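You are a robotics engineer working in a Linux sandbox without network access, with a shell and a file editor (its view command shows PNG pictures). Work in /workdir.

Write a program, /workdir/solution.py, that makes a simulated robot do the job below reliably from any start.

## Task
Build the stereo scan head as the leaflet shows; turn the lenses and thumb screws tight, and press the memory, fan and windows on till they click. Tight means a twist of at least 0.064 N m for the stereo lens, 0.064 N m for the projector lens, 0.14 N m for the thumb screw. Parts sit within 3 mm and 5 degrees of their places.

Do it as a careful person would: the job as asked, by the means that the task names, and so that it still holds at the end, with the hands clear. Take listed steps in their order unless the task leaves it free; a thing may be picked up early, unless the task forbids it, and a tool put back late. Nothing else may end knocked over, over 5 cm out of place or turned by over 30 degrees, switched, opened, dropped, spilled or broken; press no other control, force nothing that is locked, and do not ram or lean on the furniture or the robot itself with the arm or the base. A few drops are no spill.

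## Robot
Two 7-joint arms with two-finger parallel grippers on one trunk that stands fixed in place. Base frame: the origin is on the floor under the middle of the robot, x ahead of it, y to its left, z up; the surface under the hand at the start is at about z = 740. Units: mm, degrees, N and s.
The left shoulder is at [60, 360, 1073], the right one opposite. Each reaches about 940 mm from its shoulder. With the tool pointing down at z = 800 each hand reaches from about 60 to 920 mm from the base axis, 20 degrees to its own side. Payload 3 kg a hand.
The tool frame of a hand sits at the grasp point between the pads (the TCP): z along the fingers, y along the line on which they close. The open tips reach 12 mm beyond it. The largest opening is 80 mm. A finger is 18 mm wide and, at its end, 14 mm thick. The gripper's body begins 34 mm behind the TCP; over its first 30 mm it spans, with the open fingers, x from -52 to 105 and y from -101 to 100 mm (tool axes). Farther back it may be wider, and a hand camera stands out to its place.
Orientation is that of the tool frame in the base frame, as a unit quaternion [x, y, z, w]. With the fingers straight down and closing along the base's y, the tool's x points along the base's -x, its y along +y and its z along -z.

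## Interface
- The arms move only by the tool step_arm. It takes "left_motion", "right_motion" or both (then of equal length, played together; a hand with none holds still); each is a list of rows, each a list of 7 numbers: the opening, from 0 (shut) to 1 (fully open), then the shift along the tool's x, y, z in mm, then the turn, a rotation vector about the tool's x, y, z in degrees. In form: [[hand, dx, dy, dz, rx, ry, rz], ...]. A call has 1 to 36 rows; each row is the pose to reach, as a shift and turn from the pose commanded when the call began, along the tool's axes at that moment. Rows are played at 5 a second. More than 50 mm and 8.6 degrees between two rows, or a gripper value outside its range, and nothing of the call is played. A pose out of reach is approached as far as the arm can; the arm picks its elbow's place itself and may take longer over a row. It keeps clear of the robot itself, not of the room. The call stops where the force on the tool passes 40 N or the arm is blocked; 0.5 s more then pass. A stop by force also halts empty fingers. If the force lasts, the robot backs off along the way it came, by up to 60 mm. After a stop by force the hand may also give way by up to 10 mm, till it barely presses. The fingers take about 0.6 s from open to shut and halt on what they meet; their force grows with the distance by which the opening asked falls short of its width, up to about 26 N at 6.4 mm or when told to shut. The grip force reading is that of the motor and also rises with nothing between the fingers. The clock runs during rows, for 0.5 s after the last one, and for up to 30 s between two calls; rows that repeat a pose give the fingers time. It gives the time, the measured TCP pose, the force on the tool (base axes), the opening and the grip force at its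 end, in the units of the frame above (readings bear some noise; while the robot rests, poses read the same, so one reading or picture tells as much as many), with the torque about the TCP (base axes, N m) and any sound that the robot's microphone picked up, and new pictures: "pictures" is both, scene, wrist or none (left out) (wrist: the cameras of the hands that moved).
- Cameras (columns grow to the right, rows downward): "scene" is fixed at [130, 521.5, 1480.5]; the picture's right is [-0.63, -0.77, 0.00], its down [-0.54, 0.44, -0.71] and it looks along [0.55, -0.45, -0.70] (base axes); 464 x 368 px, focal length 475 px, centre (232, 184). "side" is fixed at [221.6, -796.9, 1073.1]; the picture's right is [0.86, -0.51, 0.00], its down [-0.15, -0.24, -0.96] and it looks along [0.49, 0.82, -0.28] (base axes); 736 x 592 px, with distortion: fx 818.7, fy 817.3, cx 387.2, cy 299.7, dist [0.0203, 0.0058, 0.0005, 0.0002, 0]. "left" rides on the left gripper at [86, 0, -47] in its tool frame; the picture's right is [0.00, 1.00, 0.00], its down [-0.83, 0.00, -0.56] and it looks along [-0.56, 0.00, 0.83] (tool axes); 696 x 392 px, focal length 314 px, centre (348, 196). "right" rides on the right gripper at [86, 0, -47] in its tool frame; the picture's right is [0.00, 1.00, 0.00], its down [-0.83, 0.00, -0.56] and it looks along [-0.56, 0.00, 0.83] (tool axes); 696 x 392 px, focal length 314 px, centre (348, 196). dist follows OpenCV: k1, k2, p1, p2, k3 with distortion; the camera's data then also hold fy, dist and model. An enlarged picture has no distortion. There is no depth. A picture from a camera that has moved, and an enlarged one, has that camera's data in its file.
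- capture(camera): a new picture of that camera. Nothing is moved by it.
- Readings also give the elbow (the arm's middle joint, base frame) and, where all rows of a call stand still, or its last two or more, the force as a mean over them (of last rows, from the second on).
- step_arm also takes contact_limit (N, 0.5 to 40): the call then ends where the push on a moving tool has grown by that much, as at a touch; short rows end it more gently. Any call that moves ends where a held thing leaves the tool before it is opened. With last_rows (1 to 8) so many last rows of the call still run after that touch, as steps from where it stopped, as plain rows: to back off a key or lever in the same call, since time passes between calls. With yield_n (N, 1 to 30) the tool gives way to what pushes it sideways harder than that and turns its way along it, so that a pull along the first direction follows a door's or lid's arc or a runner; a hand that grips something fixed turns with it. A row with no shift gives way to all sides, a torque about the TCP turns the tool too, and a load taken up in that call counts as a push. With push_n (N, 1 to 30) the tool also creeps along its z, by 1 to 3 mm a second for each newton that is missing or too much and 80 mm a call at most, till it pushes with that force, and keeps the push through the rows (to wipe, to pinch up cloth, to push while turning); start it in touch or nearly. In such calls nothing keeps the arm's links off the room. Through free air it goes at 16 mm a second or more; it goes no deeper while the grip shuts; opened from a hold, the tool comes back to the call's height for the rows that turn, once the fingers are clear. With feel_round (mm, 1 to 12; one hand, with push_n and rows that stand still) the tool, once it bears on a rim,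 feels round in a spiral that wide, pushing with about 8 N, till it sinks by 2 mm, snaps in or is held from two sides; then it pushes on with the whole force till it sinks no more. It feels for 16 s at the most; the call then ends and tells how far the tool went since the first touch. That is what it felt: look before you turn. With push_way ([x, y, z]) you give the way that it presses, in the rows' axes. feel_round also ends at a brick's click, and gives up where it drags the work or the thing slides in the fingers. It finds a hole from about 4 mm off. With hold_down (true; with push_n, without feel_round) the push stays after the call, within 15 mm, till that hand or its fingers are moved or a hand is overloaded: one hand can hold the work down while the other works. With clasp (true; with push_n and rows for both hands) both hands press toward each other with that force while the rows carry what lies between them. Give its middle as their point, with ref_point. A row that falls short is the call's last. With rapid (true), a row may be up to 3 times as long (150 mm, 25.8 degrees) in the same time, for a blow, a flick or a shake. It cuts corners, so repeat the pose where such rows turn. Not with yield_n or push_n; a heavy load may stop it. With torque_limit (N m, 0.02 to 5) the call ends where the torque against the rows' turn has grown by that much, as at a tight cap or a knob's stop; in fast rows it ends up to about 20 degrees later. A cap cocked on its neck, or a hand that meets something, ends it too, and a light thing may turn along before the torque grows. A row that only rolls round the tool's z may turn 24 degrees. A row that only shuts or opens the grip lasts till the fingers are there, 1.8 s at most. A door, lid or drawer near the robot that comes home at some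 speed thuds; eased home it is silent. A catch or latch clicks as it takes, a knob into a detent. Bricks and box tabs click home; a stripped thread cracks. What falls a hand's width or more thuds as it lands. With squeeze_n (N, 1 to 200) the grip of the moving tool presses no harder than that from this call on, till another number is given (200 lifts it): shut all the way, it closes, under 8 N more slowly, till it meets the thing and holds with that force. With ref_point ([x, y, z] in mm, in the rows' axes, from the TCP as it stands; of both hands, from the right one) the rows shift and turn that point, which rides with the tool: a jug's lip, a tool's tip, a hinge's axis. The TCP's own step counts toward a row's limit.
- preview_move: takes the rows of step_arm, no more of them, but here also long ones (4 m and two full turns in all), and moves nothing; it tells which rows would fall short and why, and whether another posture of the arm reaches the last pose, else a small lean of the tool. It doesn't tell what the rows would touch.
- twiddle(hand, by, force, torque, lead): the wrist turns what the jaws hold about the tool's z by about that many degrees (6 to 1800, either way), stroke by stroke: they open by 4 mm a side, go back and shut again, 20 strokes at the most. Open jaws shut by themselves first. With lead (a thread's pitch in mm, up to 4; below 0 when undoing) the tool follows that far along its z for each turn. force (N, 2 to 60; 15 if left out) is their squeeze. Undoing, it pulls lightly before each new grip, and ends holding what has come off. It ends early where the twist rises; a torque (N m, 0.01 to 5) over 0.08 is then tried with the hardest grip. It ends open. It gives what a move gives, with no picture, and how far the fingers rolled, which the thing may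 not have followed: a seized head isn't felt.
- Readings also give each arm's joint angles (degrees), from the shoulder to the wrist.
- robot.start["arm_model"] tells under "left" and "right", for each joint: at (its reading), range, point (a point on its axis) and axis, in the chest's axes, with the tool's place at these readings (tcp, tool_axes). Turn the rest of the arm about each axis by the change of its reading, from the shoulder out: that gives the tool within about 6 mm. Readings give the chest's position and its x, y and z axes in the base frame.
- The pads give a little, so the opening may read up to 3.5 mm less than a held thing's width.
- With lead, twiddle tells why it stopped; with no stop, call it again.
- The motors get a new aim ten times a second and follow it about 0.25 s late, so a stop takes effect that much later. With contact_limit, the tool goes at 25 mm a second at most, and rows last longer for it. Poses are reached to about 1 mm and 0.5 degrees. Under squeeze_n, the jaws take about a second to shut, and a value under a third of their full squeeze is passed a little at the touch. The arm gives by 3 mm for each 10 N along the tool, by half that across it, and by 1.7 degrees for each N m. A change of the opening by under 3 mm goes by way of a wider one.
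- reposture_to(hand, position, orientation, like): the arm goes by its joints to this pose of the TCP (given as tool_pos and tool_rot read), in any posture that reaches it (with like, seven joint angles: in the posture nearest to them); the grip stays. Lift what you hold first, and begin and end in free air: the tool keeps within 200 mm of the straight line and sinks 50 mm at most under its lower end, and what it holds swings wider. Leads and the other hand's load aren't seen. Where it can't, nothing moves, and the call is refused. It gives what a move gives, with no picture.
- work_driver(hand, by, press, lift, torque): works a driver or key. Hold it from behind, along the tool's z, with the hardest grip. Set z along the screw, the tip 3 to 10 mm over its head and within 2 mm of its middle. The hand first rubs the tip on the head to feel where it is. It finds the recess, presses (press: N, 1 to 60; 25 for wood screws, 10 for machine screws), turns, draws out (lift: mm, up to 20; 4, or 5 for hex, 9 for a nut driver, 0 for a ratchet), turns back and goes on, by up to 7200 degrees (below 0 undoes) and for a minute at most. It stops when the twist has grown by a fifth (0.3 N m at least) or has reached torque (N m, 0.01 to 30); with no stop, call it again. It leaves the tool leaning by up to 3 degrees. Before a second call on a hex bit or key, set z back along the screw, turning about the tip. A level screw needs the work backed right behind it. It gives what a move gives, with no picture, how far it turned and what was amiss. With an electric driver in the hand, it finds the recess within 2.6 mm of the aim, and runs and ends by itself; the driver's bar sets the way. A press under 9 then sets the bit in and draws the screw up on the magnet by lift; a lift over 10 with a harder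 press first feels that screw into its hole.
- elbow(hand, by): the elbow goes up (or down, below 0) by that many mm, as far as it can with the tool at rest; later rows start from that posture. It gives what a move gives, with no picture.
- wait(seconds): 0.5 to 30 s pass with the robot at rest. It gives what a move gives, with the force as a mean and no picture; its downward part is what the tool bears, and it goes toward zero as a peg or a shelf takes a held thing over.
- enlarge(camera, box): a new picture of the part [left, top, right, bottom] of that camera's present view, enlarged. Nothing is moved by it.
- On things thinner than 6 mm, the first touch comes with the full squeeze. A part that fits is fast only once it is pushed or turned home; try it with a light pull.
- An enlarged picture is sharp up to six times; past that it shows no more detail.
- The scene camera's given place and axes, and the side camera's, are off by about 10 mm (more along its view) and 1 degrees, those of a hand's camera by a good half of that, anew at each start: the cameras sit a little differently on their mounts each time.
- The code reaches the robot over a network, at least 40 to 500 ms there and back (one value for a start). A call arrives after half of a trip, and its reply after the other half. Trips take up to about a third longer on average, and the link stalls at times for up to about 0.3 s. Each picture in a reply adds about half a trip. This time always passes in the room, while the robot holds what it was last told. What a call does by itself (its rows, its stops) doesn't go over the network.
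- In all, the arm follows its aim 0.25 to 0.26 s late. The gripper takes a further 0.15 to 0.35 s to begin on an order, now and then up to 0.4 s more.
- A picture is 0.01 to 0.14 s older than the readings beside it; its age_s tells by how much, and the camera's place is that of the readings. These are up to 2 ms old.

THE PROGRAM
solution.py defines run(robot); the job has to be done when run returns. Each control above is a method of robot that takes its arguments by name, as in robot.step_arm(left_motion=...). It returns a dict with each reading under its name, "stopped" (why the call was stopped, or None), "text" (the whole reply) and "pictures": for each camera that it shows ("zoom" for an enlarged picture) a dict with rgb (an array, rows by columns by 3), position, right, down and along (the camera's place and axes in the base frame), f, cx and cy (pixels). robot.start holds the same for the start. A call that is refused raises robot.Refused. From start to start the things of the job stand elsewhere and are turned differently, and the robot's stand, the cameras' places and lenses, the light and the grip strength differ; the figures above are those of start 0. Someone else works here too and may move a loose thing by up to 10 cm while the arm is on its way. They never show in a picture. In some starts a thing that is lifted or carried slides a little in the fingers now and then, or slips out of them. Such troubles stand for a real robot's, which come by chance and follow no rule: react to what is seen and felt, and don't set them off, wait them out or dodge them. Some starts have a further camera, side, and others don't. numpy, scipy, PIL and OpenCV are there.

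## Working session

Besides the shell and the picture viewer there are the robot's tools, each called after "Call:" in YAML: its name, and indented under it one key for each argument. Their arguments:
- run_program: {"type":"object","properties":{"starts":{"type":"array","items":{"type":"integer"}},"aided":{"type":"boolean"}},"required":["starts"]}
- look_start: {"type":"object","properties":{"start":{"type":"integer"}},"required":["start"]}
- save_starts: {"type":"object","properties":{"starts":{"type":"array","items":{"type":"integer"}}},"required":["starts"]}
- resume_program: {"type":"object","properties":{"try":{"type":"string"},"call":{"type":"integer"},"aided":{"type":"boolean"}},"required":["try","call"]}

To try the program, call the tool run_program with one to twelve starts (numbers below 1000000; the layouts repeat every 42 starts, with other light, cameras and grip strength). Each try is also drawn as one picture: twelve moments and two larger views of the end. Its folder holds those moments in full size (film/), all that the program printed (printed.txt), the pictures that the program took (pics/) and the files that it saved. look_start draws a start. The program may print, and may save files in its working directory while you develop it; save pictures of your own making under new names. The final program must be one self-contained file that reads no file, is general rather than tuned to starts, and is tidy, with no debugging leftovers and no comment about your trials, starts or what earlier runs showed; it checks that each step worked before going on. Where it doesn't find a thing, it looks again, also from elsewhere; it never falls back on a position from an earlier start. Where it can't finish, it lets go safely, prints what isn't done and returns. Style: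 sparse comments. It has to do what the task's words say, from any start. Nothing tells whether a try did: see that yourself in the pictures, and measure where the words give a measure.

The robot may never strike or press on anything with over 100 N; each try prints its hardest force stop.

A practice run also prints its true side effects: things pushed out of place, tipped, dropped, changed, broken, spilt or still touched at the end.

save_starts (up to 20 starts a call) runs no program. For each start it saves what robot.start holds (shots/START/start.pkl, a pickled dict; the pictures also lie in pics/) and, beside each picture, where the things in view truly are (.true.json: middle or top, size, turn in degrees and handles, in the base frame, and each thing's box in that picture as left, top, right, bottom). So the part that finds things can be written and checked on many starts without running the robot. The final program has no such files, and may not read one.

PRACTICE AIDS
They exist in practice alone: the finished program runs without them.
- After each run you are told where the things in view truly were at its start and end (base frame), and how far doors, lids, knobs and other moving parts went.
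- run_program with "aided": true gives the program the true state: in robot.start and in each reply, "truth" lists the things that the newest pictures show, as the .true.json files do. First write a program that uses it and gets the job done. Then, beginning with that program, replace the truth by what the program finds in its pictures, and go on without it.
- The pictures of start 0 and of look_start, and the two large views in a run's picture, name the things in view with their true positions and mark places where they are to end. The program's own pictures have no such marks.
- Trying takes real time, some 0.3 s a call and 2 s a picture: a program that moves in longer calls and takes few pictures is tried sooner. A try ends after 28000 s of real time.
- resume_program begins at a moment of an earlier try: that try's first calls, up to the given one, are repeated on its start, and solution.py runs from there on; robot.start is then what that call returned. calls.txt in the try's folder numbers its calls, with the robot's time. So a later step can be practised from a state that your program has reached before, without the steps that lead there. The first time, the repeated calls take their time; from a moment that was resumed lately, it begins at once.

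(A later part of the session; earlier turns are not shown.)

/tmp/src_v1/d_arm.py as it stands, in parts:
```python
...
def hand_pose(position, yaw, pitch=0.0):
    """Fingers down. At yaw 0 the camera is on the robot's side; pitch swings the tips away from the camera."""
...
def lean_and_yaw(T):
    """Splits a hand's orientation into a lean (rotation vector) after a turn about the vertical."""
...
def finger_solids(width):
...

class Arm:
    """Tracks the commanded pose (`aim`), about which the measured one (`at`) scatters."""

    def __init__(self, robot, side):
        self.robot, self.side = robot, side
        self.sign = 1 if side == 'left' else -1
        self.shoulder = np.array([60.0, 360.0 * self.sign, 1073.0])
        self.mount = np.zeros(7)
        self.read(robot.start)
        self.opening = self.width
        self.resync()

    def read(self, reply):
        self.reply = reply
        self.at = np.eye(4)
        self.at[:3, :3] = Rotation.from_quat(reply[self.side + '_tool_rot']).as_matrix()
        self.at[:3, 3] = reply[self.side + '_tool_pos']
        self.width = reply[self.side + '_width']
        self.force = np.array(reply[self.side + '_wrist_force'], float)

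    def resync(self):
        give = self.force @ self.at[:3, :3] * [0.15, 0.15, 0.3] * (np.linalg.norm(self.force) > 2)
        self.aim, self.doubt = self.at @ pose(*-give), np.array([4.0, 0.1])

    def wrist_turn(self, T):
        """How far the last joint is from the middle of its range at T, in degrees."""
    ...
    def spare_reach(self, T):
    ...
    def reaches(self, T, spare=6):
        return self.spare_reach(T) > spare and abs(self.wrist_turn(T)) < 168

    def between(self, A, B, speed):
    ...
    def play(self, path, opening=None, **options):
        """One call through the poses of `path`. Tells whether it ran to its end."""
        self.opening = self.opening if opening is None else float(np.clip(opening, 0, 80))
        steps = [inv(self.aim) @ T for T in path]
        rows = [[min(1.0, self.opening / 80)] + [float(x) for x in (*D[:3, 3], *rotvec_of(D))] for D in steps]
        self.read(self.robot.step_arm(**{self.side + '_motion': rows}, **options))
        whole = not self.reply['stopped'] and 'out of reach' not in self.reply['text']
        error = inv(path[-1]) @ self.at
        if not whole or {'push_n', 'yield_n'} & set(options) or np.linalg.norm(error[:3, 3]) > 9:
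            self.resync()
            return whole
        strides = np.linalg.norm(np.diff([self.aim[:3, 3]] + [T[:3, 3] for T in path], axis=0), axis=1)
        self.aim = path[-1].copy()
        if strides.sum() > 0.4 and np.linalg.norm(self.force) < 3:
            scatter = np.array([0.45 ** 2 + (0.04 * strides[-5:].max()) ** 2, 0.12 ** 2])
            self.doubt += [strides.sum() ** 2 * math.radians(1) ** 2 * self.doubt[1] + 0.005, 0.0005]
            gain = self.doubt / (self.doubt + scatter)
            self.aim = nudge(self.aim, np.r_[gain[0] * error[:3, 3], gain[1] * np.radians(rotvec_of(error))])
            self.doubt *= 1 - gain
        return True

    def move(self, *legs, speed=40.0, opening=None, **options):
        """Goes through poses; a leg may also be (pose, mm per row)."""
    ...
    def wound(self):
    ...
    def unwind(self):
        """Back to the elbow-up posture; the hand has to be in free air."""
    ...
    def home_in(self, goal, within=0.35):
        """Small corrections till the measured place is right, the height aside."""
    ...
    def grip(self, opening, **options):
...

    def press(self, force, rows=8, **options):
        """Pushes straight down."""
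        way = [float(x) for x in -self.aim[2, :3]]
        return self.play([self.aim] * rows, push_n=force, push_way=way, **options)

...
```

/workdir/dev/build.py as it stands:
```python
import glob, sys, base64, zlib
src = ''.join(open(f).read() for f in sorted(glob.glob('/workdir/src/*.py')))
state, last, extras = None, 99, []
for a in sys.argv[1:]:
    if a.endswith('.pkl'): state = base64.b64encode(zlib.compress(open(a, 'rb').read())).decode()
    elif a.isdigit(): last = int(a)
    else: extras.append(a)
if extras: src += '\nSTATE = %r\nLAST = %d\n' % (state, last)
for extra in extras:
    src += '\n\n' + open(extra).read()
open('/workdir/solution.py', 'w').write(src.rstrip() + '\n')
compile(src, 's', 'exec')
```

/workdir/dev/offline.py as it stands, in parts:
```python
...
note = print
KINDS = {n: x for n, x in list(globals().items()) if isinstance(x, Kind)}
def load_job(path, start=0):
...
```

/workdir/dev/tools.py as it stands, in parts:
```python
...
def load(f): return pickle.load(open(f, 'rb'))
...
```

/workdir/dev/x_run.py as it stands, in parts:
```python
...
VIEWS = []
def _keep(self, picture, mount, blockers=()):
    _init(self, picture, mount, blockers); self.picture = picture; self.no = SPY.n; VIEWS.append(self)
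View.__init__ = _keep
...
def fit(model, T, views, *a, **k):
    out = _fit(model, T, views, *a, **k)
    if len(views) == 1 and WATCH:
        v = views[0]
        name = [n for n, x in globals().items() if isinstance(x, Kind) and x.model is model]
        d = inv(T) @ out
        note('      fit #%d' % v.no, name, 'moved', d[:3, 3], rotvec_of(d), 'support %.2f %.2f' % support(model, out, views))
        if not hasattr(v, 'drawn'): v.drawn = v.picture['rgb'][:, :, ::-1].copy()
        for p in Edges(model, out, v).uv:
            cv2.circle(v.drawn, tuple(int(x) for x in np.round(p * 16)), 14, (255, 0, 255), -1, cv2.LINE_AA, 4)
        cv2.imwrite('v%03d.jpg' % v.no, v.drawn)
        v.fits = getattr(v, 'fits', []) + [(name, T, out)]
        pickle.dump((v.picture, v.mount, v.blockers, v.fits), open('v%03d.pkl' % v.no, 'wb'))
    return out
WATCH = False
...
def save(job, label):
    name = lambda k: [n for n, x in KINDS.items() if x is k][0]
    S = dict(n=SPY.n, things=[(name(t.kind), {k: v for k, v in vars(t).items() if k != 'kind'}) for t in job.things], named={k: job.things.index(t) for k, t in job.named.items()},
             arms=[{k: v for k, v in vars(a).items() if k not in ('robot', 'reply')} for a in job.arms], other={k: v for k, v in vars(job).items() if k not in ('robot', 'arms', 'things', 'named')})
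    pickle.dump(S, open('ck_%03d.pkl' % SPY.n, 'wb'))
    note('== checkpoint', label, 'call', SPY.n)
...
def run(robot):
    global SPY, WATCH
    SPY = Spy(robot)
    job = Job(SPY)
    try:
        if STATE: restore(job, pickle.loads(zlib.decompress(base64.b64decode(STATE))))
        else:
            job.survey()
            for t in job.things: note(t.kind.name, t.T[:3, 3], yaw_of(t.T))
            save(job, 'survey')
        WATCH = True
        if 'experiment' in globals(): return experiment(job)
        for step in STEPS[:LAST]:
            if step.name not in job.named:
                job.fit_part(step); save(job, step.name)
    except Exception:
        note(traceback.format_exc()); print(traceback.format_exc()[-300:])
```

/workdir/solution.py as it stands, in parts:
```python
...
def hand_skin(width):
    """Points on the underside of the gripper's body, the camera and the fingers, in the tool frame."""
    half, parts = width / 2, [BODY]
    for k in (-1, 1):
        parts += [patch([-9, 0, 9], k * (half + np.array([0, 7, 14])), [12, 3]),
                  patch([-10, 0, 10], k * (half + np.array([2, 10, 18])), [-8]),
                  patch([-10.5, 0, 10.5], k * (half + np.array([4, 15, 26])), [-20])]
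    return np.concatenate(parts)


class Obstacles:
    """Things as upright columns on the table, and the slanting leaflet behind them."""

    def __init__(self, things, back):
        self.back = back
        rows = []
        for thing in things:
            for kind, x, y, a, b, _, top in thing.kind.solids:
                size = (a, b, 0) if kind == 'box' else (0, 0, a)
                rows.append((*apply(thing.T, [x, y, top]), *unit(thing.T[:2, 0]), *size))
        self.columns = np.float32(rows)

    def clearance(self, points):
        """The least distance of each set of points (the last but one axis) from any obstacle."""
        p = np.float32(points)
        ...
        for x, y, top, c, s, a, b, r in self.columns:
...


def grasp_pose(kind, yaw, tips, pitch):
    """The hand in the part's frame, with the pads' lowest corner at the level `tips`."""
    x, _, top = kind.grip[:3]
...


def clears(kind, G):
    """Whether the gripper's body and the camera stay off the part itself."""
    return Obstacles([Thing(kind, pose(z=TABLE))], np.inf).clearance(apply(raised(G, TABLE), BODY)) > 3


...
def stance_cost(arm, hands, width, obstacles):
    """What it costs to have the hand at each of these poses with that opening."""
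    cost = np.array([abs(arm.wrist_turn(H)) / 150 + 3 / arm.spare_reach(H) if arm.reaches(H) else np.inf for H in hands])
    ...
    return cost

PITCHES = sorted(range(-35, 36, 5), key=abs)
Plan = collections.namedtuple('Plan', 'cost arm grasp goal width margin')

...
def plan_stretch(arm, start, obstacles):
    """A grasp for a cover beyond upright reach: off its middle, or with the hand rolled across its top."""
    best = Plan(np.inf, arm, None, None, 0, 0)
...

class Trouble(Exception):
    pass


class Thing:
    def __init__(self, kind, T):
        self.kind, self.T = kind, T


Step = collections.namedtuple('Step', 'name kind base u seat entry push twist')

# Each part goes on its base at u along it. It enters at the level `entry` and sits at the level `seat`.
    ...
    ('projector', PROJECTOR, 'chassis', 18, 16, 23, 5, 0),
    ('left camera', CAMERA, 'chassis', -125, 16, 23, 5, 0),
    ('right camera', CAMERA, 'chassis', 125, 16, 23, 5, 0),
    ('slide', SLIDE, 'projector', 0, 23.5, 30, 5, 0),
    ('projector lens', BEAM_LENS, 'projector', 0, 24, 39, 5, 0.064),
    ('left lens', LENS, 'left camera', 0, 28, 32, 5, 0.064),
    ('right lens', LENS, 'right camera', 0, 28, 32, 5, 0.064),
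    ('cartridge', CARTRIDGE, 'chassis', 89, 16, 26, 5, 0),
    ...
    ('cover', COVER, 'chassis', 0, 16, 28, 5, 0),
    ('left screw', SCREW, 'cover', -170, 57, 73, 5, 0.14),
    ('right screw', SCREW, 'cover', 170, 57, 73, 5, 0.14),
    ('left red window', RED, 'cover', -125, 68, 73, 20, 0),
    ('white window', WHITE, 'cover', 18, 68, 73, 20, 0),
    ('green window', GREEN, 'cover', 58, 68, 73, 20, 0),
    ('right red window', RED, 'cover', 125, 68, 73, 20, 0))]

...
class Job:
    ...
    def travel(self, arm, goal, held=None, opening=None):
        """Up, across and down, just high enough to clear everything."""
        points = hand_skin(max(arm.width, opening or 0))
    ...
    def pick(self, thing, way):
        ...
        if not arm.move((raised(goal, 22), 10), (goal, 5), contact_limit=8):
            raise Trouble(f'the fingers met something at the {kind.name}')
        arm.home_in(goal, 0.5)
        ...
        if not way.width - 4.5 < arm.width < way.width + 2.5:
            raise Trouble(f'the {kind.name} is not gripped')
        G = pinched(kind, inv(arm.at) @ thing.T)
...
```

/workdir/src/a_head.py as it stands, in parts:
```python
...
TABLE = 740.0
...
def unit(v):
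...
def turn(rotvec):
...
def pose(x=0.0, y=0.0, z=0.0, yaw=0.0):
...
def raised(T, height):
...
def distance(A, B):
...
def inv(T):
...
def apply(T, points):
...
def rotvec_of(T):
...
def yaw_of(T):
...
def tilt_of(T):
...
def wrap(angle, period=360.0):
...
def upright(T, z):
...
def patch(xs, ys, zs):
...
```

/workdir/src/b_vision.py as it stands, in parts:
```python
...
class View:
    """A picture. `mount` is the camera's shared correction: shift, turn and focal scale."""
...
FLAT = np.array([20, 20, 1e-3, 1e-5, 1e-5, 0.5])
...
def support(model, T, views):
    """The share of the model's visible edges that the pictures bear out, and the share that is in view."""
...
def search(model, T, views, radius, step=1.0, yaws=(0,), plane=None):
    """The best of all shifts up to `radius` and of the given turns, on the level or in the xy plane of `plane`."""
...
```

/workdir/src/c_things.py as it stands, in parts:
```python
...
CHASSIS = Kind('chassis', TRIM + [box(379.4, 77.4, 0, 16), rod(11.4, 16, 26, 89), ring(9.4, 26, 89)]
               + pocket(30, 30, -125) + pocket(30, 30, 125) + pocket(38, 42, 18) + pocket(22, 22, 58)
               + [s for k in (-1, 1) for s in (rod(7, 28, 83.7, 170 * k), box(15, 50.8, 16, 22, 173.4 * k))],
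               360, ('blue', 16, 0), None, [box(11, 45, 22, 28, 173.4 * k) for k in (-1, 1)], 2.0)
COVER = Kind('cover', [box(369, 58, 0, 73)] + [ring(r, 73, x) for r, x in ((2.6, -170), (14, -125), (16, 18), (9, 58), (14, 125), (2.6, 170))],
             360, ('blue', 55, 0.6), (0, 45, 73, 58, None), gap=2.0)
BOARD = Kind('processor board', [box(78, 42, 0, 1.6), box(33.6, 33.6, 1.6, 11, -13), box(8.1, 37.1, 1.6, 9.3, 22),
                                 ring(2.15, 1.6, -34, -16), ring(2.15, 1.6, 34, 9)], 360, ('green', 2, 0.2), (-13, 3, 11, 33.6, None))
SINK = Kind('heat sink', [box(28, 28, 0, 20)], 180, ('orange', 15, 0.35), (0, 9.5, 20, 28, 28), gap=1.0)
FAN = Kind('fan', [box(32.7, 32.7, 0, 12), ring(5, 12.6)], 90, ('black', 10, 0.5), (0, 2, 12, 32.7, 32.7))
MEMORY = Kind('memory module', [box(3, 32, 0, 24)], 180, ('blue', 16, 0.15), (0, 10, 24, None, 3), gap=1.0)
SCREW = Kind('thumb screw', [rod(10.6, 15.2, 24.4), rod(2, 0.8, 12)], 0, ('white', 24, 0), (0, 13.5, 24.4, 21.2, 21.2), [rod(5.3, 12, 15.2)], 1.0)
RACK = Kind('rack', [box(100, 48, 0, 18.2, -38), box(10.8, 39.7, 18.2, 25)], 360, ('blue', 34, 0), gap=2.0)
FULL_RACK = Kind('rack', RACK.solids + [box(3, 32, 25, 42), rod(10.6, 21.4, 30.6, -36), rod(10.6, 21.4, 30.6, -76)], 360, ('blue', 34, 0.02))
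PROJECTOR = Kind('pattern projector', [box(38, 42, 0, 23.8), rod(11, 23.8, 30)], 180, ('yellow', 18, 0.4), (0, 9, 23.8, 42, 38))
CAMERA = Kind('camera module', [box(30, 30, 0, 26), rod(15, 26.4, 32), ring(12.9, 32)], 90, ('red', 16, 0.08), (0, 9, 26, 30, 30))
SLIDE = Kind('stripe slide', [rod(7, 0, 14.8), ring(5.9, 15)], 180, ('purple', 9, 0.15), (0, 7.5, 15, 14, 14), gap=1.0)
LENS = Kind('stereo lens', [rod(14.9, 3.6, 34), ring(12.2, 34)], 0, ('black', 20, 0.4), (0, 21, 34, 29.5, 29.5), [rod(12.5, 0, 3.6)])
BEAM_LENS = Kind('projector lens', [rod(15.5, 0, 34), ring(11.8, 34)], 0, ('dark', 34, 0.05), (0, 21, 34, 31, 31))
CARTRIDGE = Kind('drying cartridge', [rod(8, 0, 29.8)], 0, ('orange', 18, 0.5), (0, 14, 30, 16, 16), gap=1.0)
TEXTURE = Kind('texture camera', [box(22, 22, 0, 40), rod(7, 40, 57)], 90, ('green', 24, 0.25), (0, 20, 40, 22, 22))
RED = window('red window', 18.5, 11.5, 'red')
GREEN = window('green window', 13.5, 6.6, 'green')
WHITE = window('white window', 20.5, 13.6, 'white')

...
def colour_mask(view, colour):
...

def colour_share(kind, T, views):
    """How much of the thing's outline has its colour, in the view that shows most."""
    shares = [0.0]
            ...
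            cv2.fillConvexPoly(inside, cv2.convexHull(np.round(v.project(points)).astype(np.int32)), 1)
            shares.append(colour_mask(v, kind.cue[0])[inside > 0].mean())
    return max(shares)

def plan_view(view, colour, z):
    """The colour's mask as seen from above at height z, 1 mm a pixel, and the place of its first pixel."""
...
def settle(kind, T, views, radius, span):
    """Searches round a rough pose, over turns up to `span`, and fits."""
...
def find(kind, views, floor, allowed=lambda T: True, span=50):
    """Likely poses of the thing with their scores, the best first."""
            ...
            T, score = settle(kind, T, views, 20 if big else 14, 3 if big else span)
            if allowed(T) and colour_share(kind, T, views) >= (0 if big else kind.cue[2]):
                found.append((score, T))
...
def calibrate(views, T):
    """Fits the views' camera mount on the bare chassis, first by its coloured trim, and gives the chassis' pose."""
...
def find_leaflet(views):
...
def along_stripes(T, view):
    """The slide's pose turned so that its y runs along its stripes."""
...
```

View /tmp/m.png

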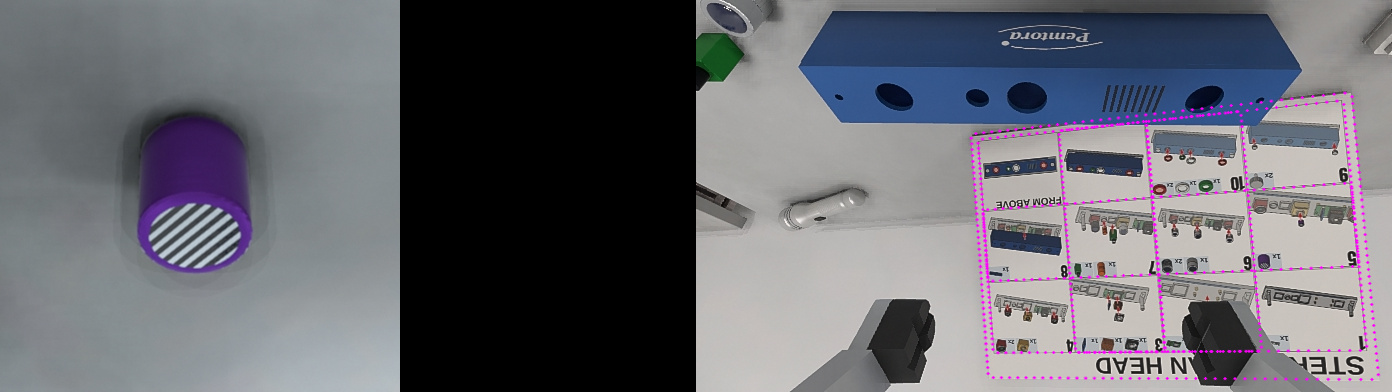

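```bash
cd /workdir && python3 - <<'E'
s=open('src/d_arm.py').read()
s=s.replace('''class Arm:
    """Tracks the commanded pose (`aim`), about which the measured one (`at`) scatters."""
''','''class Trouble(Exception):
    pass


class Lost(Trouble):
    """A thing is not where it was thought to be."""


class Arm:
    """Tracks the commanded pose (`aim`), about which the measured one (`at`) scatters, and the thing it holds."""
''')
s=s.replace('''        self.mount = np.zeros(7)
''','''        self.mount = np.zeros(7)
        self.held = self.hold = None
''')
s=s.replace('''        self.force = np.array(reply[self.side + '_wrist_force'], float)
''','''        self.force = np.array(reply[self.side + '_wrist_force'], float)
        if self.held:
            self.held.T = self.at @ self.hold
''')
s=s.replace('''        give = self.force @ self.at[:3, :3] * [0.15, 0.15, 0.3] * (np.linalg.norm(self.force) > 2)
''','''        give = self.force @ self.at[:3, :3] * [0.15, 0.15, 0.3] * (np.linalg.norm(self.force) > 2)
''')
s=s.replace("abs(self.wrist_turn(T)) < 168","abs(self.wrist_turn(T)) < 160 and T[1, 3] * self.sign > -230")
s=s.replace('''        error = inv(path[-1]) @ self.at
''','''        if self.held and (self.width < 0.4 * self.held_width or 'left the' in str(self.reply['stopped'])):
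            self.resync()
            name, self.held = self.held.kind.name, None
            raise Lost(f'the {name} has left the fingers')
        error = inv(path[-1]) @ self.at
''')
s=s.replace("np.linalg.norm(self.force) < 3:","np.linalg.norm(self.force) < 4.5:")
s=s.replace('''    def press(''','''    def take(self, thing, hold):
        self.held, self.hold, self.held_width = thing, hold, self.width
        thing.T = self.at @ hold

    def let_go(self, margin=3.5):
        self.held = None
        self.grip(self.width + 1 + 2 * margin)

    def twiddle(self, **options):
        self.held = None
        self.read(self.robot.twiddle(hand=self.side, **options))
        self.resync()
        self.opening = self.width

    def press(''')
open('src/d_arm.py','w').write(s)
E
cat > src/e_plan.py <<'E'
# ---------------------------------------------------------------- planning

BODY = np.concatenate([patch(np.linspace(-32, 32, 8), np.linspace(-101, 101, 25), [-34]),
                       patch([-32, 32], np.linspace(-101, 101, 25), [-60]),
                       patch([-52, -42], np.linspace(-32, 32, 8), [-55]), patch([42, 52, 62], [-6, 6], [-52]),
                       patch(np.linspace(70, 102, 5), np.linspace(-20, 20, 5), [-35]), patch([108], [-20, 0, 20], [-58])])
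PITCHES = sorted(range(-35, 36, 5), key=abs)
MARGINS = ((7, 0), (3.5, 1.5), (2, 4))  # room beside each pad before it closes, and what that costs


def hand_skin(width):
    """Points on the underside of the gripper's body, the camera and the fingers, in the tool frame."""
    half, parts = width / 2, [BODY]
    for k in (-1, 1):
        parts += [patch([-9, 0, 9], k * (half + np.array([0, 7, 14])), [12, 3]),
                  patch([-10, 0, 10], k * (half + np.array([2, 10, 18])), [-8]),
                  patch([-10.5, 0, 10.5], k * (half + np.array([4, 15, 26])), [-20])]
    return np.concatenate(parts)


class Thing:
    def __init__(self, kind, T):
        self.kind, self.T = kind, T

    def covers(self, point):
        x, y, _ = apply(inv(self.T), point)
        return any(abs(x - s[1]) < s[3] + 3 and abs(y - s[2]) < s[4] + 3 for s in self.kind.solids)


class Obstacles:
    """Things as upright columns on the table, and the slanting leaflet behind them."""

    def __init__(self, things, leaflet=None):
        self.leaflet = leaflet
        rows = []
        for thing in things:
            for kind, x, y, a, b, _, top in thing.kind.solids:
                size = (a, b, 0) if kind == 'box' else (0, 0, a)
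                rows.append((*apply(thing.T, [x, y, top]), *unit(thing.T[:2, 0]), *size))
        self.columns = np.float32(rows)

    def clearance(self, points):
        """The least distance of each set of points (the last but one axis) from any obstacle."""
        p = np.float32(points)
        least = p[..., 2] - TABLE
        if self.leaflet is not None:
            q = apply(inv(self.leaflet), p)
            least = np.minimum(least, np.maximum(q[..., 2], np.abs(q[..., 0]) - 215) - 4)
        low, high = p.reshape(-1, 3).min(0) - 25, p.reshape(-1, 3).max(0) + 25
        for x, y, top, c, s, a, b, r in self.columns:
            size = math.hypot(a, b) + r
            if top < low[2] or not (low[0] - size < x < high[0] + size and low[1] - size < y < high[1] + size):
                continue
            dx, dy, dz = p[..., 0] - x, p[..., 1] - y, p[..., 2] - top
            du, dv = np.abs(dx * c + dy * s) - a, np.abs(dy * c - dx * s) - b
            aside = np.hypot(np.maximum(du, 0), np.maximum(dv, 0)) + np.minimum(np.maximum(du, dv), 0) - r
            least = np.minimum(least, np.hypot(np.maximum(aside, 0), np.maximum(dz, 0)) + np.minimum(np.maximum(aside, dz), 0))
        return least.min(-1)


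def grasp_pose(kind, yaw, tips, pitch):
    """The hand in the part's frame, with the pads' lowest corner at the level `tips`."""
    x, _, top = kind.grip[:3]
    middle = (tips + min(top, tips + 18)) / 2
    G = hand_pose((x, 0, middle), yaw, pitch)
    level = tips + 12 * math.cos(math.radians(pitch)) + 9 * abs(math.sin(math.radians(pitch)))
    return G @ pose(z=(level - middle) / G[2, 2])


def clears(kind, G):
    """Whether the gripper's body and the camera stay off the part itself."""
    return Obstacles([Thing(kind, pose(z=TABLE))]).clearance(apply(raised(G, TABLE), BODY)) > 3


def grip_width(kind, yaw):
    return kind.grip[3] if yaw % 180 < 45 else kind.grip[4]


def stance_cost(arm, hands, width, obstacles):
    """What it costs to have the hand at each of these poses with that opening."""
    cost = np.array([abs(arm.wrist_turn(H)) / 150 + 3 / arm.spare_reach(H) if arm.reaches(H) else np.inf for H in hands])
    able = np.isfinite(cost)
    if able.any():
        room = obstacles.clearance(np.array([apply(H, hand_skin(width)) for H in np.array(hands)[able]]))
        cost[able] += np.where(room > 0.4, 8 * np.exp(-room / 2.5), np.inf)
    return cost


Plan = collections.namedtuple('Plan', 'cost arm grasp goal width margin', defaults=(None,) * 5)
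NO_PLAN = Plan(np.inf)


def cheapest(plans):
    return min(plans, key=lambda p: p.cost, default=NO_PLAN)


def plan(arm, kind, start, goal, obstacles, pitches=PITCHES):
    """The cheapest grasp that serves both at `start` and at `goal`. For a part with no front the goal's yaw is chosen."""
    low, top = kind.grip[1:3]
    yaws = [y for y in range(0, 360, 15 if kind.round else 90) if grip_width(kind, y)]
    best = NO_PLAN
    for pitch in pitches:
        for tips in np.arange(low, max(top - 6.5, low) + 0.1, 2.0):
            fixed = abs(pitch) / 6 + max(0, 14 - (top - tips)) ** 2 / 25
            for width in {grip_width(kind, yaw) for yaw in yaws}:
                if fixed >= best.cost:
                    continue
                ways = [grasp_pose(kind, yaw, tips, pitch) for yaw in yaws if grip_width(kind, yaw) == width]
                ways = [G for G in ways if clears(kind, G)]
                put = stance_cost(arm, [goal @ G for G in ways], width + 6, obstacles)
                for margin, penalty in MARGINS:
                    if not ways or fixed + penalty + put.min() >= best.cost:
                        continue
                    take = stance_cost(arm, [start @ G for G in ways], min(width + 2 * margin, 80), obstacles)
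                    total = take[:, None] + put + fixed + penalty
                    if kind.period:
                        total[~np.eye(len(ways), dtype=bool)] = np.inf
                    i, j = np.unravel_index(total.argmin(), total.shape)
                    if total[i, j] < best.cost:
                        best = Plan(total[i, j], arm, ways[i], goal @ ways[j] @ inv(ways[i]), width, margin)
    return best


def plan_stretch(arm, start, obstacles):
    """A grasp for a cover beyond upright reach: off its middle, or with the hand rolled across its top."""
    best = NO_PLAN
    for u in (0, 30, 60):
        for roll in range(0, 21, 2):
            fixed = u / 40 + roll / 3
            if fixed < best.cost:
                rolled = pose(-arm.sign * u, 0, 63) @ turn([roll, 0, 0]) @ pose(z=-63)
                grasps = [rolled @ grasp_pose(COVER, yaw, tips, pitch) for yaw in (0, 180) for pitch in PITCHES for tips in (52, 56)]
                grasps = [G for G in grasps if clears(COVER, G)]
                cost = stance_cost(arm, [start @ G for G in grasps], 76, obstacles) + fixed
                if cost.min() < best.cost:
                    best = Plan(cost.min(), arm, grasps[cost.argmin()], None, 58 + roll / 5, 8)
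    return best


E
cat > src/f_job.py <<'E'
# ---------------------------------------------------------------- the job

Step = collections.namedtuple('Step', 'name kind base u entry rest seat click twist')

# A part goes on its base at u along it. Its foot enters at the level `entry`, comes to `rest` under a light
# push and ends at `seat`, clicked home or turned tight.
STEPS = [Step(*s) for s in (
    ('board', BOARD, 'chassis', -62, 31, 25, 25, False, 0),
    ('heat sink', SINK, 'board', -13, 11, 3.1, 3.1, False, 0),
    ('memory', MEMORY, 'board', 22, 9.3, 6.8, 1.6, True, 0),
    ('fan', FAN, 'heat sink', 0, 20, 17, 16, True, 0),
    ('projector', PROJECTOR, 'chassis', 18, 23, 16, 16, False, 0),
    ('left camera', CAMERA, 'chassis', -125, 23, 16, 16, False, 0),
    ('right camera', CAMERA, 'chassis', 125, 23, 16, 16, False, 0),
    ('slide', SLIDE, 'projector', 0, 30, 23.5, 23.5, False, 0),
    ('projector lens', BEAM_LENS, 'projector', 0, 39, 26.4, 24, False, 0.064),
    ('left lens', LENS, 'left camera', 0, 33, 30.2, 28, False, 0.064),
    ('right lens', LENS, 'right camera', 0, 33, 30.2, 28, False, 0.064),
    ('cartridge', CARTRIDGE, 'chassis', 89, 26, 16, 16, False, 0),
    ('texture camera', TEXTURE, 'chassis', 58, 23, 16, 16, False, 0),
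    ('cover', COVER, 'chassis', 0, 28, 16, 16, False, 0),
    ('left screw', SCREW, 'cover', -170, 73, 67, 61, False, 0.14),
    ('right screw', SCREW, 'cover', 170, 73, 67, 61, False, 0.14),
    ('left red window', RED, 'cover', -125, 73, 69.3, 68, True, 0),
    ('white window', WHITE, 'cover', 18, 73, 69.3, 68, True, 0),
    ('green window', GREEN, 'cover', 58, 73, 69.3, 68, True, 0),
    ('right red window', RED, 'cover', 125, 73, 69.3, 68, True, 0))]

# Kind, how many, and the side on which they are laid out (0: either).
KIT = ((COVER, 1, 0), (FULL_RACK, 1, 1), (BOARD, 1, 1), (SINK, 1, 1), (FAN, 1, 1), (RED, 2, 1), (GREEN, 1, 1), (WHITE, 1, 1),
       (PROJECTOR, 1, -1), (CAMERA, 2, -1), (TEXTURE, 1, -1), (CARTRIDGE, 1, -1), (SLIDE, 1, -1), (LENS, 2, -1), (BEAM_LENS, 1, -1))

# The left hand's place, yaw and pitch for the first pictures; the right hand mirrors them.
SURVEY = ((540, 270, 1000, 0, 0), (690, 350, 970, -90, 0), (690, 110, 915, -90, -10), (620, 70, 915, 0, 15),
          (690, 110, 915, 75, 0), (680, 150, 930, 75, -28), (740, 200, 940, 0, 0), (650, 110, 1000, 0, 25))

PAD_PLANE = turn([90, 0, 0])
SLIDING = np.array([3, 3, 0.3, 0.02, 0.02, 0.2])


class Bench:
    """Where things are, and moving the hands among them."""

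    def __init__(self, robot):
        self.robot = robot
        self.arms = [Arm(robot, 'left'), Arm(robot, 'right')]
        self.things, self.named, self.leaflet = [], {}, None

    def obstacles(self, *left_out):
        return Obstacles([t for t in self.things if t not in left_out], self.leaflet)

    def loose(self, kind):
        return [t for t in self.things if t.kind is kind and t not in self.named.values()]

    def vacant(self, T):
        return 460 < T[0, 3] < 960 and not any(t.covers(T[:3, 3]) for t in self.things)

    def park(self, arm):
        home = hand_pose((480, 430 * arm.sign, 1030), 0)
        if np.linalg.norm(arm.aim[:3, 3] - home[:3, 3]) > 20:
            arm.move(raised(arm.aim, max(0, 900 - arm.aim[2, 3])), home, speed=48)
        if arm.wound():
            arm.unwind()

    def make_way(self, arm):
        for other in self.arms:
            if other is not arm or arm.wound():
                self.park(other)

    def travel(self, arm, goal, opening=None):
        """Up, across and down, just high enough to clear everything."""
        points = hand_skin(max(arm.width, opening or 0))
        if arm.held:
            points = np.r_[points, apply(arm.hold, arm.held.kind.skin)]
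        obstacles = self.obstacles(arm.held)
        for attempt in range(2):
            lowest = max(arm.aim[2, 3], goal[2, 3])
            for level in np.arange(lowest, max(lowest, 950) + 1, 10):
                start, end = (raised(T, level - T[2, 3]) for T in (arm.aim, goal))
                if obstacles.clearance(np.array([apply(T, points) for T in arm.between(start, end, 10)])).min() > 14:
                    break
            if arm.move((start, 25), (end, 40), (goal, 20), opening=opening):
                return
            if arm.reply['stopped']:
                break
            self.park(arm)
        raise Trouble('the way is blocked')

    def look(self, arm, target=None, radius=0.0, subjects=()):
        view = arm.look(target, radius)
        view.blockers += [(t.T, t.kind.solids) for t in self.things if t not in subjects and distance(t.T, arm.at) < t.kind.radius + 150]
        return view

    def survey(self):
        views = {}
        for arm in self.arms:
            self.park(arm)
        for arm in self.arms:
            s = arm.sign
            views[s] = []
            for x, y, z, yaw, pitch in SURVEY:
                arm.move(hand_pose((x, y * s, z), yaw * s, pitch))
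                views[s].append(arm.look())
            self.park(arm)
            found = find(CHASSIS, views[s][:1], TABLE) or find(CHASSIS, views[s], TABLE)
            if not found:
                raise Trouble('the chassis is nowhere to be seen')
            chassis = calibrate(views[s][:-1], found[0][1])
        self.named['chassis'] = Thing(CHASSIS, chassis)
        self.things.append(self.named['chassis'])
        self.leaflet = find_leaflet([views[1][-1], views[-1][-1]])
        for kind, count, side in KIT:
            seen = [views[side][i] for i in (0, 1, 6)] if side else views[-1][:-1]
            for _, T in find(kind, seen, TABLE, lambda T: self.vacant(T) and T[1, 3] * side >= 0)[:count]:
                self.enter(kind, T)

    def enter(self, kind, T):
        if kind is FULL_RACK:
            self.things += [Thing(RACK, T), Thing(MEMORY, T @ pose(z=18))] + [Thing(SCREW, T @ pose(u, 0, 6.2)) for u in (-36, -76)]
        else:
            self.things.append(Thing(kind, T))

    def seek(self, kind, near):
        """Looks for a thing from above the place `near`, then from all round."""
        x, y = near[:2, 3]
        poses = [hand_pose((min(x - 60, 740), y, 920), 0), hand_pose((min(x, 740), y + 60, 920), -90), hand_pose((min(x, 740), y - 60, 920), 90)]
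        poses += [hand_pose((x, y * s, z), yaw * s, pitch) for s in (np.sign(y), -np.sign(y)) for x, y, z, yaw, pitch in SURVEY[:2] + SURVEY[6:7]]
        views = []
        for H in poses:
            arm = self.arms[int(H[1, 3] < 0)]
            if not arm.reaches(H):
                continue
            self.make_way(arm)
            self.travel(arm, H, opening=80)
            views.append(self.look(arm))
            for score, T in find(kind, views[-3:], TABLE, self.vacant, 90)[:1]:
                note('seek', kind.name, score, T[:3, 3], yaw_of(T))
                if score > 0.45:
                    return self.enter(kind, T)
        raise Trouble(f'the {kind.name} is nowhere to be seen')


class Job(Bench):
    def choose(self, thing, start, goal, pitches=PITCHES):
        obstacles = self.obstacles(thing)
        return cheapest(plan(arm, thing.kind, start, goal, obstacles, pitches) for arm in self.arms)

    def free_spot(self, thing):
        others = np.concatenate([apply(t.T, t.kind.skin) for t in self.things if t is not thing])[:, :2]
        spots = patch(np.arange(520, 640, 10), np.arange(-150, 151, 15), [TABLE])
        room = np.linalg.norm(spots[:, None, :2] - others, axis=-1).min(1)
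        return pose(*spots[(np.minimum(room, 125) - 0.05 * np.abs(spots[:, 1])).argmax()])

    def draw_near(self, cover, goal):
        """A plan that sets the cover down within upright reach."""
        obstacles, middle = self.obstacles(cover), grasp_pose(COVER, 0, 55, 0)
        way = cheapest(plan_stretch(arm, cover.T, obstacles) for arm in self.arms)
        spots = [pose(-dx, dy) @ cover.T for dx in range(0, 121, 10) for dy in range(-160, 161, 20)]
        spots.sort(key=lambda T: 0.05 * distance(T, cover.T) - min(15, max(a.spare_reach(T @ middle) for a in self.arms)))
        for T in spots if way.arm else ():
            if (way.arm.reaches(T @ way.grasp, 12) and obstacles.clearance(apply(raised(T, 18), COVER.skin)) > 17
                    and stance_cost(way.arm, [T @ way.grasp], 76, obstacles) < 5 and self.choose(cover, T, goal).cost < 6):
                return way._replace(goal=T)
        return NO_PLAN

    def route(self, thing, goal):
        """The next move: a thing and its plan. That is the thing to its goal, else to a place on the table from which
        it is easier, else a neighbour out of the way."""
        direct = self.choose(thing, thing.T, goal)
        if thing.kind in (MEMORY, SCREW) or direct.arm and tilt_of(direct.grasp) > 179:
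            return thing, direct
        if thing.kind is COVER:
            return thing, direct if direct.cost < 3 else cheapest([self.draw_near(thing, goal), direct._replace(cost=direct.cost + 20)])
        best, total = direct, direct.cost - 2.5
        for yaw in {yaw_of(goal), yaw_of(thing.T)} if thing.kind.period else (0,):
            spot = self.free_spot(thing) @ pose(yaw=yaw)
            onward = self.choose(thing, spot, goal).cost
            first = self.choose(thing, thing.T, spot) if onward < total else NO_PLAN
            if first.arm and onward + first.cost / 4 < total:
                best, total = first, onward + first.cost / 4
        if best.arm:
            return thing, best
        near = [t for t in self.things if t.kind.grip and t.kind not in (MEMORY, SCREW, COVER) and t is not thing and t not in self.named.values()]
        for other in sorted(near, key=lambda t: distance(t.T, thing.T))[:3]:
            way = self.choose(other, other.T, self.free_spot(other) @ pose(yaw=yaw_of(other.T)))
            if way.arm and distance(other.T, thing.T) < 130:
                return other, way
        return thing, NO_PLAN

    def approach(self, thing, way):
        """Goes over the thing and looks. Tells whether it lies as the plan took it to."""
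        arm, kind, before = way.arm, thing.kind, thing.T
        self.make_way(arm)
        over, centre = raised(thing.T @ way.grasp, 45), apply(thing.T, [0, 0, kind.height / 2])
        views = []
        for H in (raised(over, 15) @ pose(y=50 * np.sign(over[:2, 1] @ (arm.shoulder - centre)[:2])), over) if kind is MEMORY else (over,):
            self.travel(arm, H, opening=min(80, way.width + 2 * way.margin))
            views.append(self.look(arm, centre, kind.radius + 18, [thing]))
        T, score = settle(kind, thing.T, views, *((10, 3) if kind is COVER else (5, 8)))
        if score < 0.45:
            raise Lost(f'the {kind.name} is not where it was')
        thing.T = along_stripes(T, views[-1]) if kind is SLIDE else T
        return distance(before, thing.T) < 3 and abs(wrap(yaw_of(thing.T) - yaw_of(before))) < 5

    def close_on(self, thing, way):
        arm, kind, goal = way.arm, thing.kind, thing.T @ way.grasp
        if not arm.move((raised(goal, 22), 10), (goal, 5), contact_limit=8):
            raise Lost(f'the fingers met something at the {kind.name}')
        arm.home_in(goal, 0.5)
        arm.grip(0)
        if not max(way.width - 4, 0.4 * way.width) < arm.width < way.width + 3:
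            raise Lost(f'the {kind.name} is not gripped')
        dx, _, dz = (inv(goal) @ arm.at)[:3, 3]
        arm.take(thing, inv(way.grasp @ pose(dx, 0, dz)))

    def pick(self, thing, way):
        arm = way.arm
        self.close_on(thing, way)
        view = self.look(arm, apply(thing.T, [0, 0, thing.kind.height / 2]), thing.kind.radius + 30, [thing])
        arm.seen = self.in_hand(arm, arm.hold, view, 0)
        arm.move((raised(arm.aim, 25), 6))

    def in_hand(self, arm, hold, view, radius):
        """The held thing's pose in the tool frame as this picture shows it."""
        model, plane, T = arm.held.kind.model, arm.at @ pose(z=5) @ PAD_PLANE, arm.at @ hold
        found = [fit(model, T, [view], SLIDING, plane)]
        if radius:
            found.append(fit(model, search(model, T, [view], radius, 1.0, range(-20, 21, 4), plane), [view], SLIDING, plane))
        scores = [support(model, T, [view])[0] - 0.1 * i for i, T in enumerate(found)]
        note('   in hand', np.array(scores))
        return inv(arm.at) @ found[np.argmax(scores)]

    def check_hold(self, arm, view):
        """Takes account of a slide in the fingers since the last picture; tells whether there was one."""
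        seen = self.in_hand(arm, arm.seen, view, 8)
        slide = seen @ inv(arm.seen)
        points = apply(arm.hold, arm.held.kind.skin)
        points = points[np.linalg.norm(points, axis=1) < 80]
        size = np.linalg.norm(apply(slide, points) - points, axis=1).max()
        note('   slide', size, slide[:3, 3], rotvec_of(slide))
        if size < 1.5:
            return False
        arm.seen = seen
        arm.take(arm.held, slide @ arm.hold)
        return True

    def put_down(self, arm, goal):
        thing = arm.held
        self.travel(arm, raised(goal, 20) @ inv(arm.hold))
        self.check_hold(arm, self.look(arm, apply(thing.T, [0, 0, thing.kind.height / 2]), thing.kind.radius + 30, [thing]))
        arm.move((raised(goal, 4) @ inv(arm.hold), 5), contact_limit=5)
        arm.press(3, 8)
        arm.press(1, 4)
        arm.let_go(5)
        thing.T = upright(thing.T, TABLE)
        arm.move((raised(arm.aim, 35), 10))

    def sight(self, arm, step, spin):
        """From over the place, with the part in hand: the place at its base's foot, as the picture shows it."""
        thing, base = arm.held, self.named[step.base]
        offset = pose(step.u, 0, 0, spin)
        hover = raised(base.T @ offset, 100 if thing.kind is COVER else step.entry + 35)
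        self.travel(arm, hover @ inv(arm.hold))
        view = self.look(arm, apply(base.T @ offset, [0, 0, step.entry + 17]), thing.kind.radius + 35, [thing, base])
        self.check_hold(arm, view)
        if thing.kind is COVER:
            return base.T @ offset
        view.blockers.append((thing.T, thing.kind.solids))
        model = base.kind.model
        T = fit(model, search(model, base.T, [view], 2), [view], FLAT * [1, 1, 1, 1, 1, 1e-4 if base.kind.radius > 100 else 1])
        if support(model, T, [view])[0] < 0.35:
            raise Trouble(f'the {base.kind.name} is not where it was')
        return T @ offset

    def lower_in(self, arm, step, place, spiral):
        """Lets the held part down into its place, feeling for it if need be. Tells whether it went in."""
        def is_in():
            x, y, z = (inv(place) @ arm.held.T)[:3, 3]
            note('   level', np.array([x, y, z - step.rest]), rotvec_of(inv(place) @ arm.held.T))
            return z < step.rest + 1.5 and math.hypot(x, y) < 3.5
        above = raised(place, step.entry + 3) @ inv(arm.hold)
        if arm.move((above, 8), contact_limit=6):
            arm.home_in(above)
        self.heard = ''
        arm.press(4, int(step.entry - step.rest) + 9, yield_n=1.5)
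        self.heard += arm.reply['text']
        if is_in():
            return True
        arm.press(7, 6, yield_n=1.5)
        self.heard += arm.reply['text']
        if is_in():
            return True
        arm.press(6, 4, feel_round=spiral)
        self.heard += arm.reply['text']
        return is_in()

    def click(self, arm, step, place):
        for force in (8, 14, 20, 26):
            if 'snap' in self.heard:
                return
            arm.press(force, 6)
            self.heard += arm.reply['text']
            note('   pressed', (inv(place) @ arm.held.T)[:3, 3] - [0, 0, step.seat])
        if 'snap' not in self.heard:
            raise Trouble(f'the {step.name} does not click')

    def insert(self, arm, step, spin):
        thing = arm.held
        for spiral in (2, 3, 4):
            place = self.sight(arm, step, spin)
            if self.lower_in(arm, step, place, spiral):
                break
            arm.move((raised(arm.aim, 12), 4))
        else:
            raise Trouble(f'the {step.name} does not go in')
        if step.click:
            self.click(arm, step, place)
        arm.press(1, 5)
        if step.twist:
            if tilt_of(arm.at) < 178:
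                arm.let_go()
                thing.T = raised(place, step.rest)
                arm.move((raised(arm.aim, 20), 8))
                way = self.choose(thing, thing.T, thing.T, [0])
                self.approach(thing, way)
                self.close_on(thing, way)
                arm = way.arm
            self.tighten(arm, step)
        else:
            arm.let_go()
        thing.T = upright(thing.T, place[2, 3] + step.seat)
        arm.move((raised(arm.aim, 20), 8), (raised(arm.aim, 45), 15))
        view = self.look(arm, apply(thing.T, [0, 0, thing.kind.height / 2]), thing.kind.radius + 18, [thing])
        thing.T = fit(thing.kind.model, thing.T, [view])
        note('   left', (inv(place) @ thing.T)[:2, 3], yaw_of(inv(place) @ thing.T), support(thing.kind.model, thing.T, [view])[0])

    def tighten(self, arm, step):
        for _ in range(3):
            arm.twiddle(by=1800, force=15, torque=1.6 * step.twist, lead=0.8)
            if arm.reply['stopped']:
                return
        raise Trouble(f'the {step.name} does not get tight')

    def fit_part(self, step):
        goal = self.named[step.base].T @ pose(step.u, 0, step.rest)
        last = goal
        for attempt in range(10):
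            if not self.loose(step.kind):
                self.seek(step.kind, last)
            if step.kind is SCREW:
                thing = min(self.loose(SCREW), key=lambda t: self.choose(t, t.T, goal).cost)
            else:
                thing = min(self.loose(step.kind), key=lambda t: distance(t.T, goal))
            thing, way = self.route(thing, goal)
            if not way.arm:
                raise Trouble(f'there is no way to grip the {step.name}')
            final = thing.kind is step.kind and distance(way.goal, goal) < 1
            note(step.name, thing.kind.name, 'final' if final else 'relay', way.arm.side, way.cost, way.grasp[:3, 3], lean_and_yaw(way.grasp), way.margin)
            try:
                if not self.approach(thing, way):
                    continue
                self.pick(thing, way)
                if final:
                    self.insert(way.arm, step, yaw_of(inv(goal) @ way.goal))
                    self.named[step.name] = thing
                    return
                self.put_down(way.arm, way.goal)
            except Lost as lost:
                note('LOST', lost)
                self.things.remove(thing)
                last = thing.T
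                way.arm.let_go(7)
                way.arm.move((raised(way.arm.aim, 40), 10))
                self.seek(thing.kind, last)
        raise Trouble(f'the {step.name} is not done')
E
python3 - <<'E'
s=open('/workdir/dev/x_run.py').read()
s=s.replace("arms=[{k: v for k, v in vars(a).items() if k not in ('robot', 'reply')}","arms=[{k: v for k, v in vars(a).items() if k not in ('robot', 'reply', 'held')}")
s=s.replace("""        d = inv(T) @ out
        note('      fit #%d' % v.no, name, 'moved', d[:3, 3], rotvec_of(d), 'support %.2f %.2f' % support(model, out, views))
""","""        d = inv(T) @ out
        note('      fit #%d' % v.no, name, 'moved', d[:3, 3], rotvec_of(d), 'support %.2f %.2f' % support(model, out, views))
""")
s=s.replace("if len(views) == 1 and WATCH:\n        v = views[0]","if WATCH:\n        v = views[-1]")
s=s.replace("            save(job, 'survey')\n","            note('leaflet', job.leaflet[:3, 3], yaw_of(job.leaflet))\n            save(job, 'survey')\n            pickle.dump([(v.picture, v.mount, v.blockers) for v in VIEWS], open('survey.pkl', 'wb'))\n")
s=s.replace("    except Exception:\n        note(traceback.format_exc()); print(traceback.format_exc()[-300:])","        for arm in job.arms: job.park(arm)\n    except Exception as e:\n        note(traceback.format_exc()); print(len(job.named), repr(e)[:150])")
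s=s.replace("VIEWS.append(self)","VIEWS.extend([] if WATCH else [self])")
open('/workdir/dev/x_run.py','w').write(s)
E
python3 dev/build.py dev/x_run.py && python3 - <<'E'
exec(open('/workdir/dev/offline.py').read())
import time
job=load_job('/workdir/runs/019_start0/ck_328.pkl'); job.leaflet=pose(956,85,747,-89)@turn([60,0,0])
t=time.time(); c=job.loose(COVER)[0]; th,w=job.route(c,job.named['chassis'].T@pose(0,0,16)); print(w.cost,w.arm.side,w.goal[:3,3],w.grasp[:3,3],lean_and_yaw(w.grasp),time.time()-t)
E
```

```text
5.352932927742064 right [778.35 -53.43 740.  ] [60.86 -1.11 69.28] (array([ 9.9 , 10.05,  0.  ]), -179.1229028265154) 3.354912519454956
```

```bash
cd /workdir && cat > dev/t_find.py <<'E'
exec(open('/workdir/dev/offline.py').read())
import time
NAMES={'processor board':BOARD,'copper heat sink':SINK,'cooling fan':FAN,'memory module':FULL_RACK,'camera module':CAMERA,'pattern projector':PROJECTOR,'stripe slide':SLIDE,'texture camera':TEXTURE,'drying cartridge':CARTRIDGE,'stereo lens':LENS,'projector lens':BEAM_LENS,'scanner cover':COVER}
for s in map(int,sys.argv[1:]):
    S=pickle.load(open(f'/workdir/runs/008_start{s}/survey.pkl','rb')); cal=pickle.load(open(f'/workdir/dev/cal_s{s}.pkl','rb'))
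    views={sg:[View(S[side,i][0],cal[s,side][0],[(S[side,i][1],finger_solids(S[side,i][2]))]) for i in range(7)]+[None] for side,sg in (('left',1),('right',-1))}
    job=Job(types.SimpleNamespace(start=pickle.load(open('/workdir/shots/%d/start.pkl' % s,'rb'))))
    job.things.append(Thing(CHASSIS,cal[s,'right'][1])); out=[]; t0=time.time()
    for kind,count,side in KIT:
        seen=[views[side][i] for i in (0,1,6)] if side else views[-1][:-1]
        c=find(kind,seen,TABLE,lambda T: job.vacant(T) and T[1,3]*side>=0)
        tr=[t for t in S['truth'] if NAMES.get(t['name']) is kind]
        o=kind.name.split()[0][:5]+':'
        for i,(sc,T) in enumerate(c[:count+1]):
            d=[np.hypot(*(T[:2,3]-t['centre'][:2])) for t in tr]
            bad=bool(d) and min(d)>3
            o+=('|' if i==count else ' ')+'%d'%(sc*100)+('!' if bad and i<count else '')
            if kind in (LENS,BEAM_LENS): 
                k=copy.copy(kind); k.cue=('black',20,0); o+='(%d)'%(100*colour_share(k,T,seen))
            if i<count: job.enter(kind,T)
        out.append(o+(' MISSING' if len(c)<count else ''))
    print(s,' '.join(out),'%.0fs'%(time.time()-t0))
    pickle.dump([( [n for n,x in KINDS.items() if x is t.kind][0],t.T) for t in job.things],open(f'/workdir/dev/lay{s}.pkl','wb'))
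E
(python3 dev/t_find.py 0 1 2 3 4 & python3 dev/t_find.py 5 6 7 8 9; wait) | sort
```

```text
0 cover: 76|13 rack: 59|19 proce: 79 heat: 65 fan: 83 red: 85 84 green: 79 white: 76|19 patte: 66 camer: 62 52 textu: 53 dryin: 69 strip: 58 stere: 53(83) 51(85)|16(96) proje: 60(0)|21(0) 51s
1 cover: 89|8 rack: 49 proce: 71 heat: 57 fan: 70 red: 77 75 green: 76 white: 70|19 patte: 80 camer: 76 72 textu: 71 dryin: 80 strip: 66 stere: 66(75) 65(72)|17(98) proje: 73(4)|41(0) 48s
2 cover: 84 rack: 59 proce: 78 heat: 66 fan: 77|16 red: 81 79 green: 85 white: 81|11 patte: 66 camer: 72 70 textu: 53 dryin: 60 strip: 63 stere: 56(87) 53(74)|17(97) proje: 64(1)|25(13) 53s
3 cover: 89|15 rack: 58 proce: 80 heat: 73 fan: 77|29 red: 84 83 green: 87 white: 81|11 patte: 72 camer: 75 62 textu: 62 dryin: 77 strip: 68 stere: 65(74) 62(72)|19(98) proje: 67(0)|22(0) 44s
4 cover: 67 rack: 55 proce: 74 heat: 76 fan: 75|30 red: 84 77 green: 86 white: 78|12 patte: 63 camer: 63 52 textu: 53 dryin: 60 strip: 64 stere: 56(68) 53(74)|18(97) proje: 56(13)|25(10) 48s
5 cover: 72 rack: 51 proce: 75 heat: 65 fan: 65 red: 81 77 green: 77 white: 72|5 patte: 68 camer: 65 54 textu: 43 dryin: 51 strip: 57 stere: 48(72) 48(82)|17(97) proje: 59(6)|23(28) 47s
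6 cover: 76|8 rack: 43 proce: 65 heat: 66 fan: 60|21 red: 65 62 green: 60 white: 57|19 patte: 67 camer: 66 59 textu: 56 dryin: 70 strip: 55 stere: 50(86) 48(83)|17(97) proje: 59(4)|26(42) 50s
7 cover: 87 rack: 61 proce: 79 heat: 71 fan: 82 red: 85 82 green: 84 white: 84 patte: 73 camer: 74 71 textu: 61 dryin: 76 strip: 67 stere: 61(89) 61(89)|31(68) proje: 70(3)|32(0) 53s
8 cover: 84|9 rack: 53 proce: 75 heat: 70 fan: 61|16 red: 80 78 green: 80 white: 80|24 patte: 68 camer: 73 69 textu: 67 dryin: 69 strip: 66 stere: 61(88) 56(83)|13(98) proje: 67(1)|25(1) 51s
9 cover: 78 rack: 59 proce: 81 heat: 68 fan: 77|13 red: 85 84 green: 84 white: 84|23 patte: 71 camer: 61 56 textu: 48 dryin: 63 strip: 60 stere: 50(62) 49(82)|17(98) proje: 61(1)|24(1) 51s
```

```bash
cd /workdir && python3 - <<'E'
s=open('src/c_things.py').read()
s=s.replace('''def colour_share(kind, T, views):
    """How much of the thing's outline has its colour, in the view that shows most."""''','''def colour_share(kind, T, views, colour):
    """How much of the thing's outline has the colour, in the view that shows most."""''')
s=s.replace("colour_mask(v, kind.cue[0])[inside > 0]","colour_mask(v, colour)[inside > 0]")
s=s.replace('''def plan_view(''','''def right_colour(kind, T, views):
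    if kind is BEAM_LENS and colour_share(kind, T, views, 'black') > 0.45:
        return False
    return kind.radius > 100 or colour_share(kind, T, views, kind.cue[0]) >= kind.cue[2]


def plan_view(''')
s=s.replace("if allowed(T) and colour_share(kind, T, views) >= (0 if big else kind.cue[2]):","if score > 0.3 and allowed(T) and right_colour(kind, T, views):")
open('src/c_things.py','w').write(s)
s=open('src/f_job.py').read()
s=s.replace("""            for _, T in find(kind, seen, TABLE, lambda T: self.vacant(T) and T[1, 3] * side >= 0)[:count]:
                self.enter(kind, T)""","""            for score, T in find(kind, seen, TABLE, lambda T: self.vacant(T) and T[1, 3] * side >= 0)[:count]:
                if score > 0.38:
                    self.enter(kind, T)""")
open('src/f_job.py','w').write(s)
E
python3 dev/build.py dev/x_run.py
```

```text
(no output)
```

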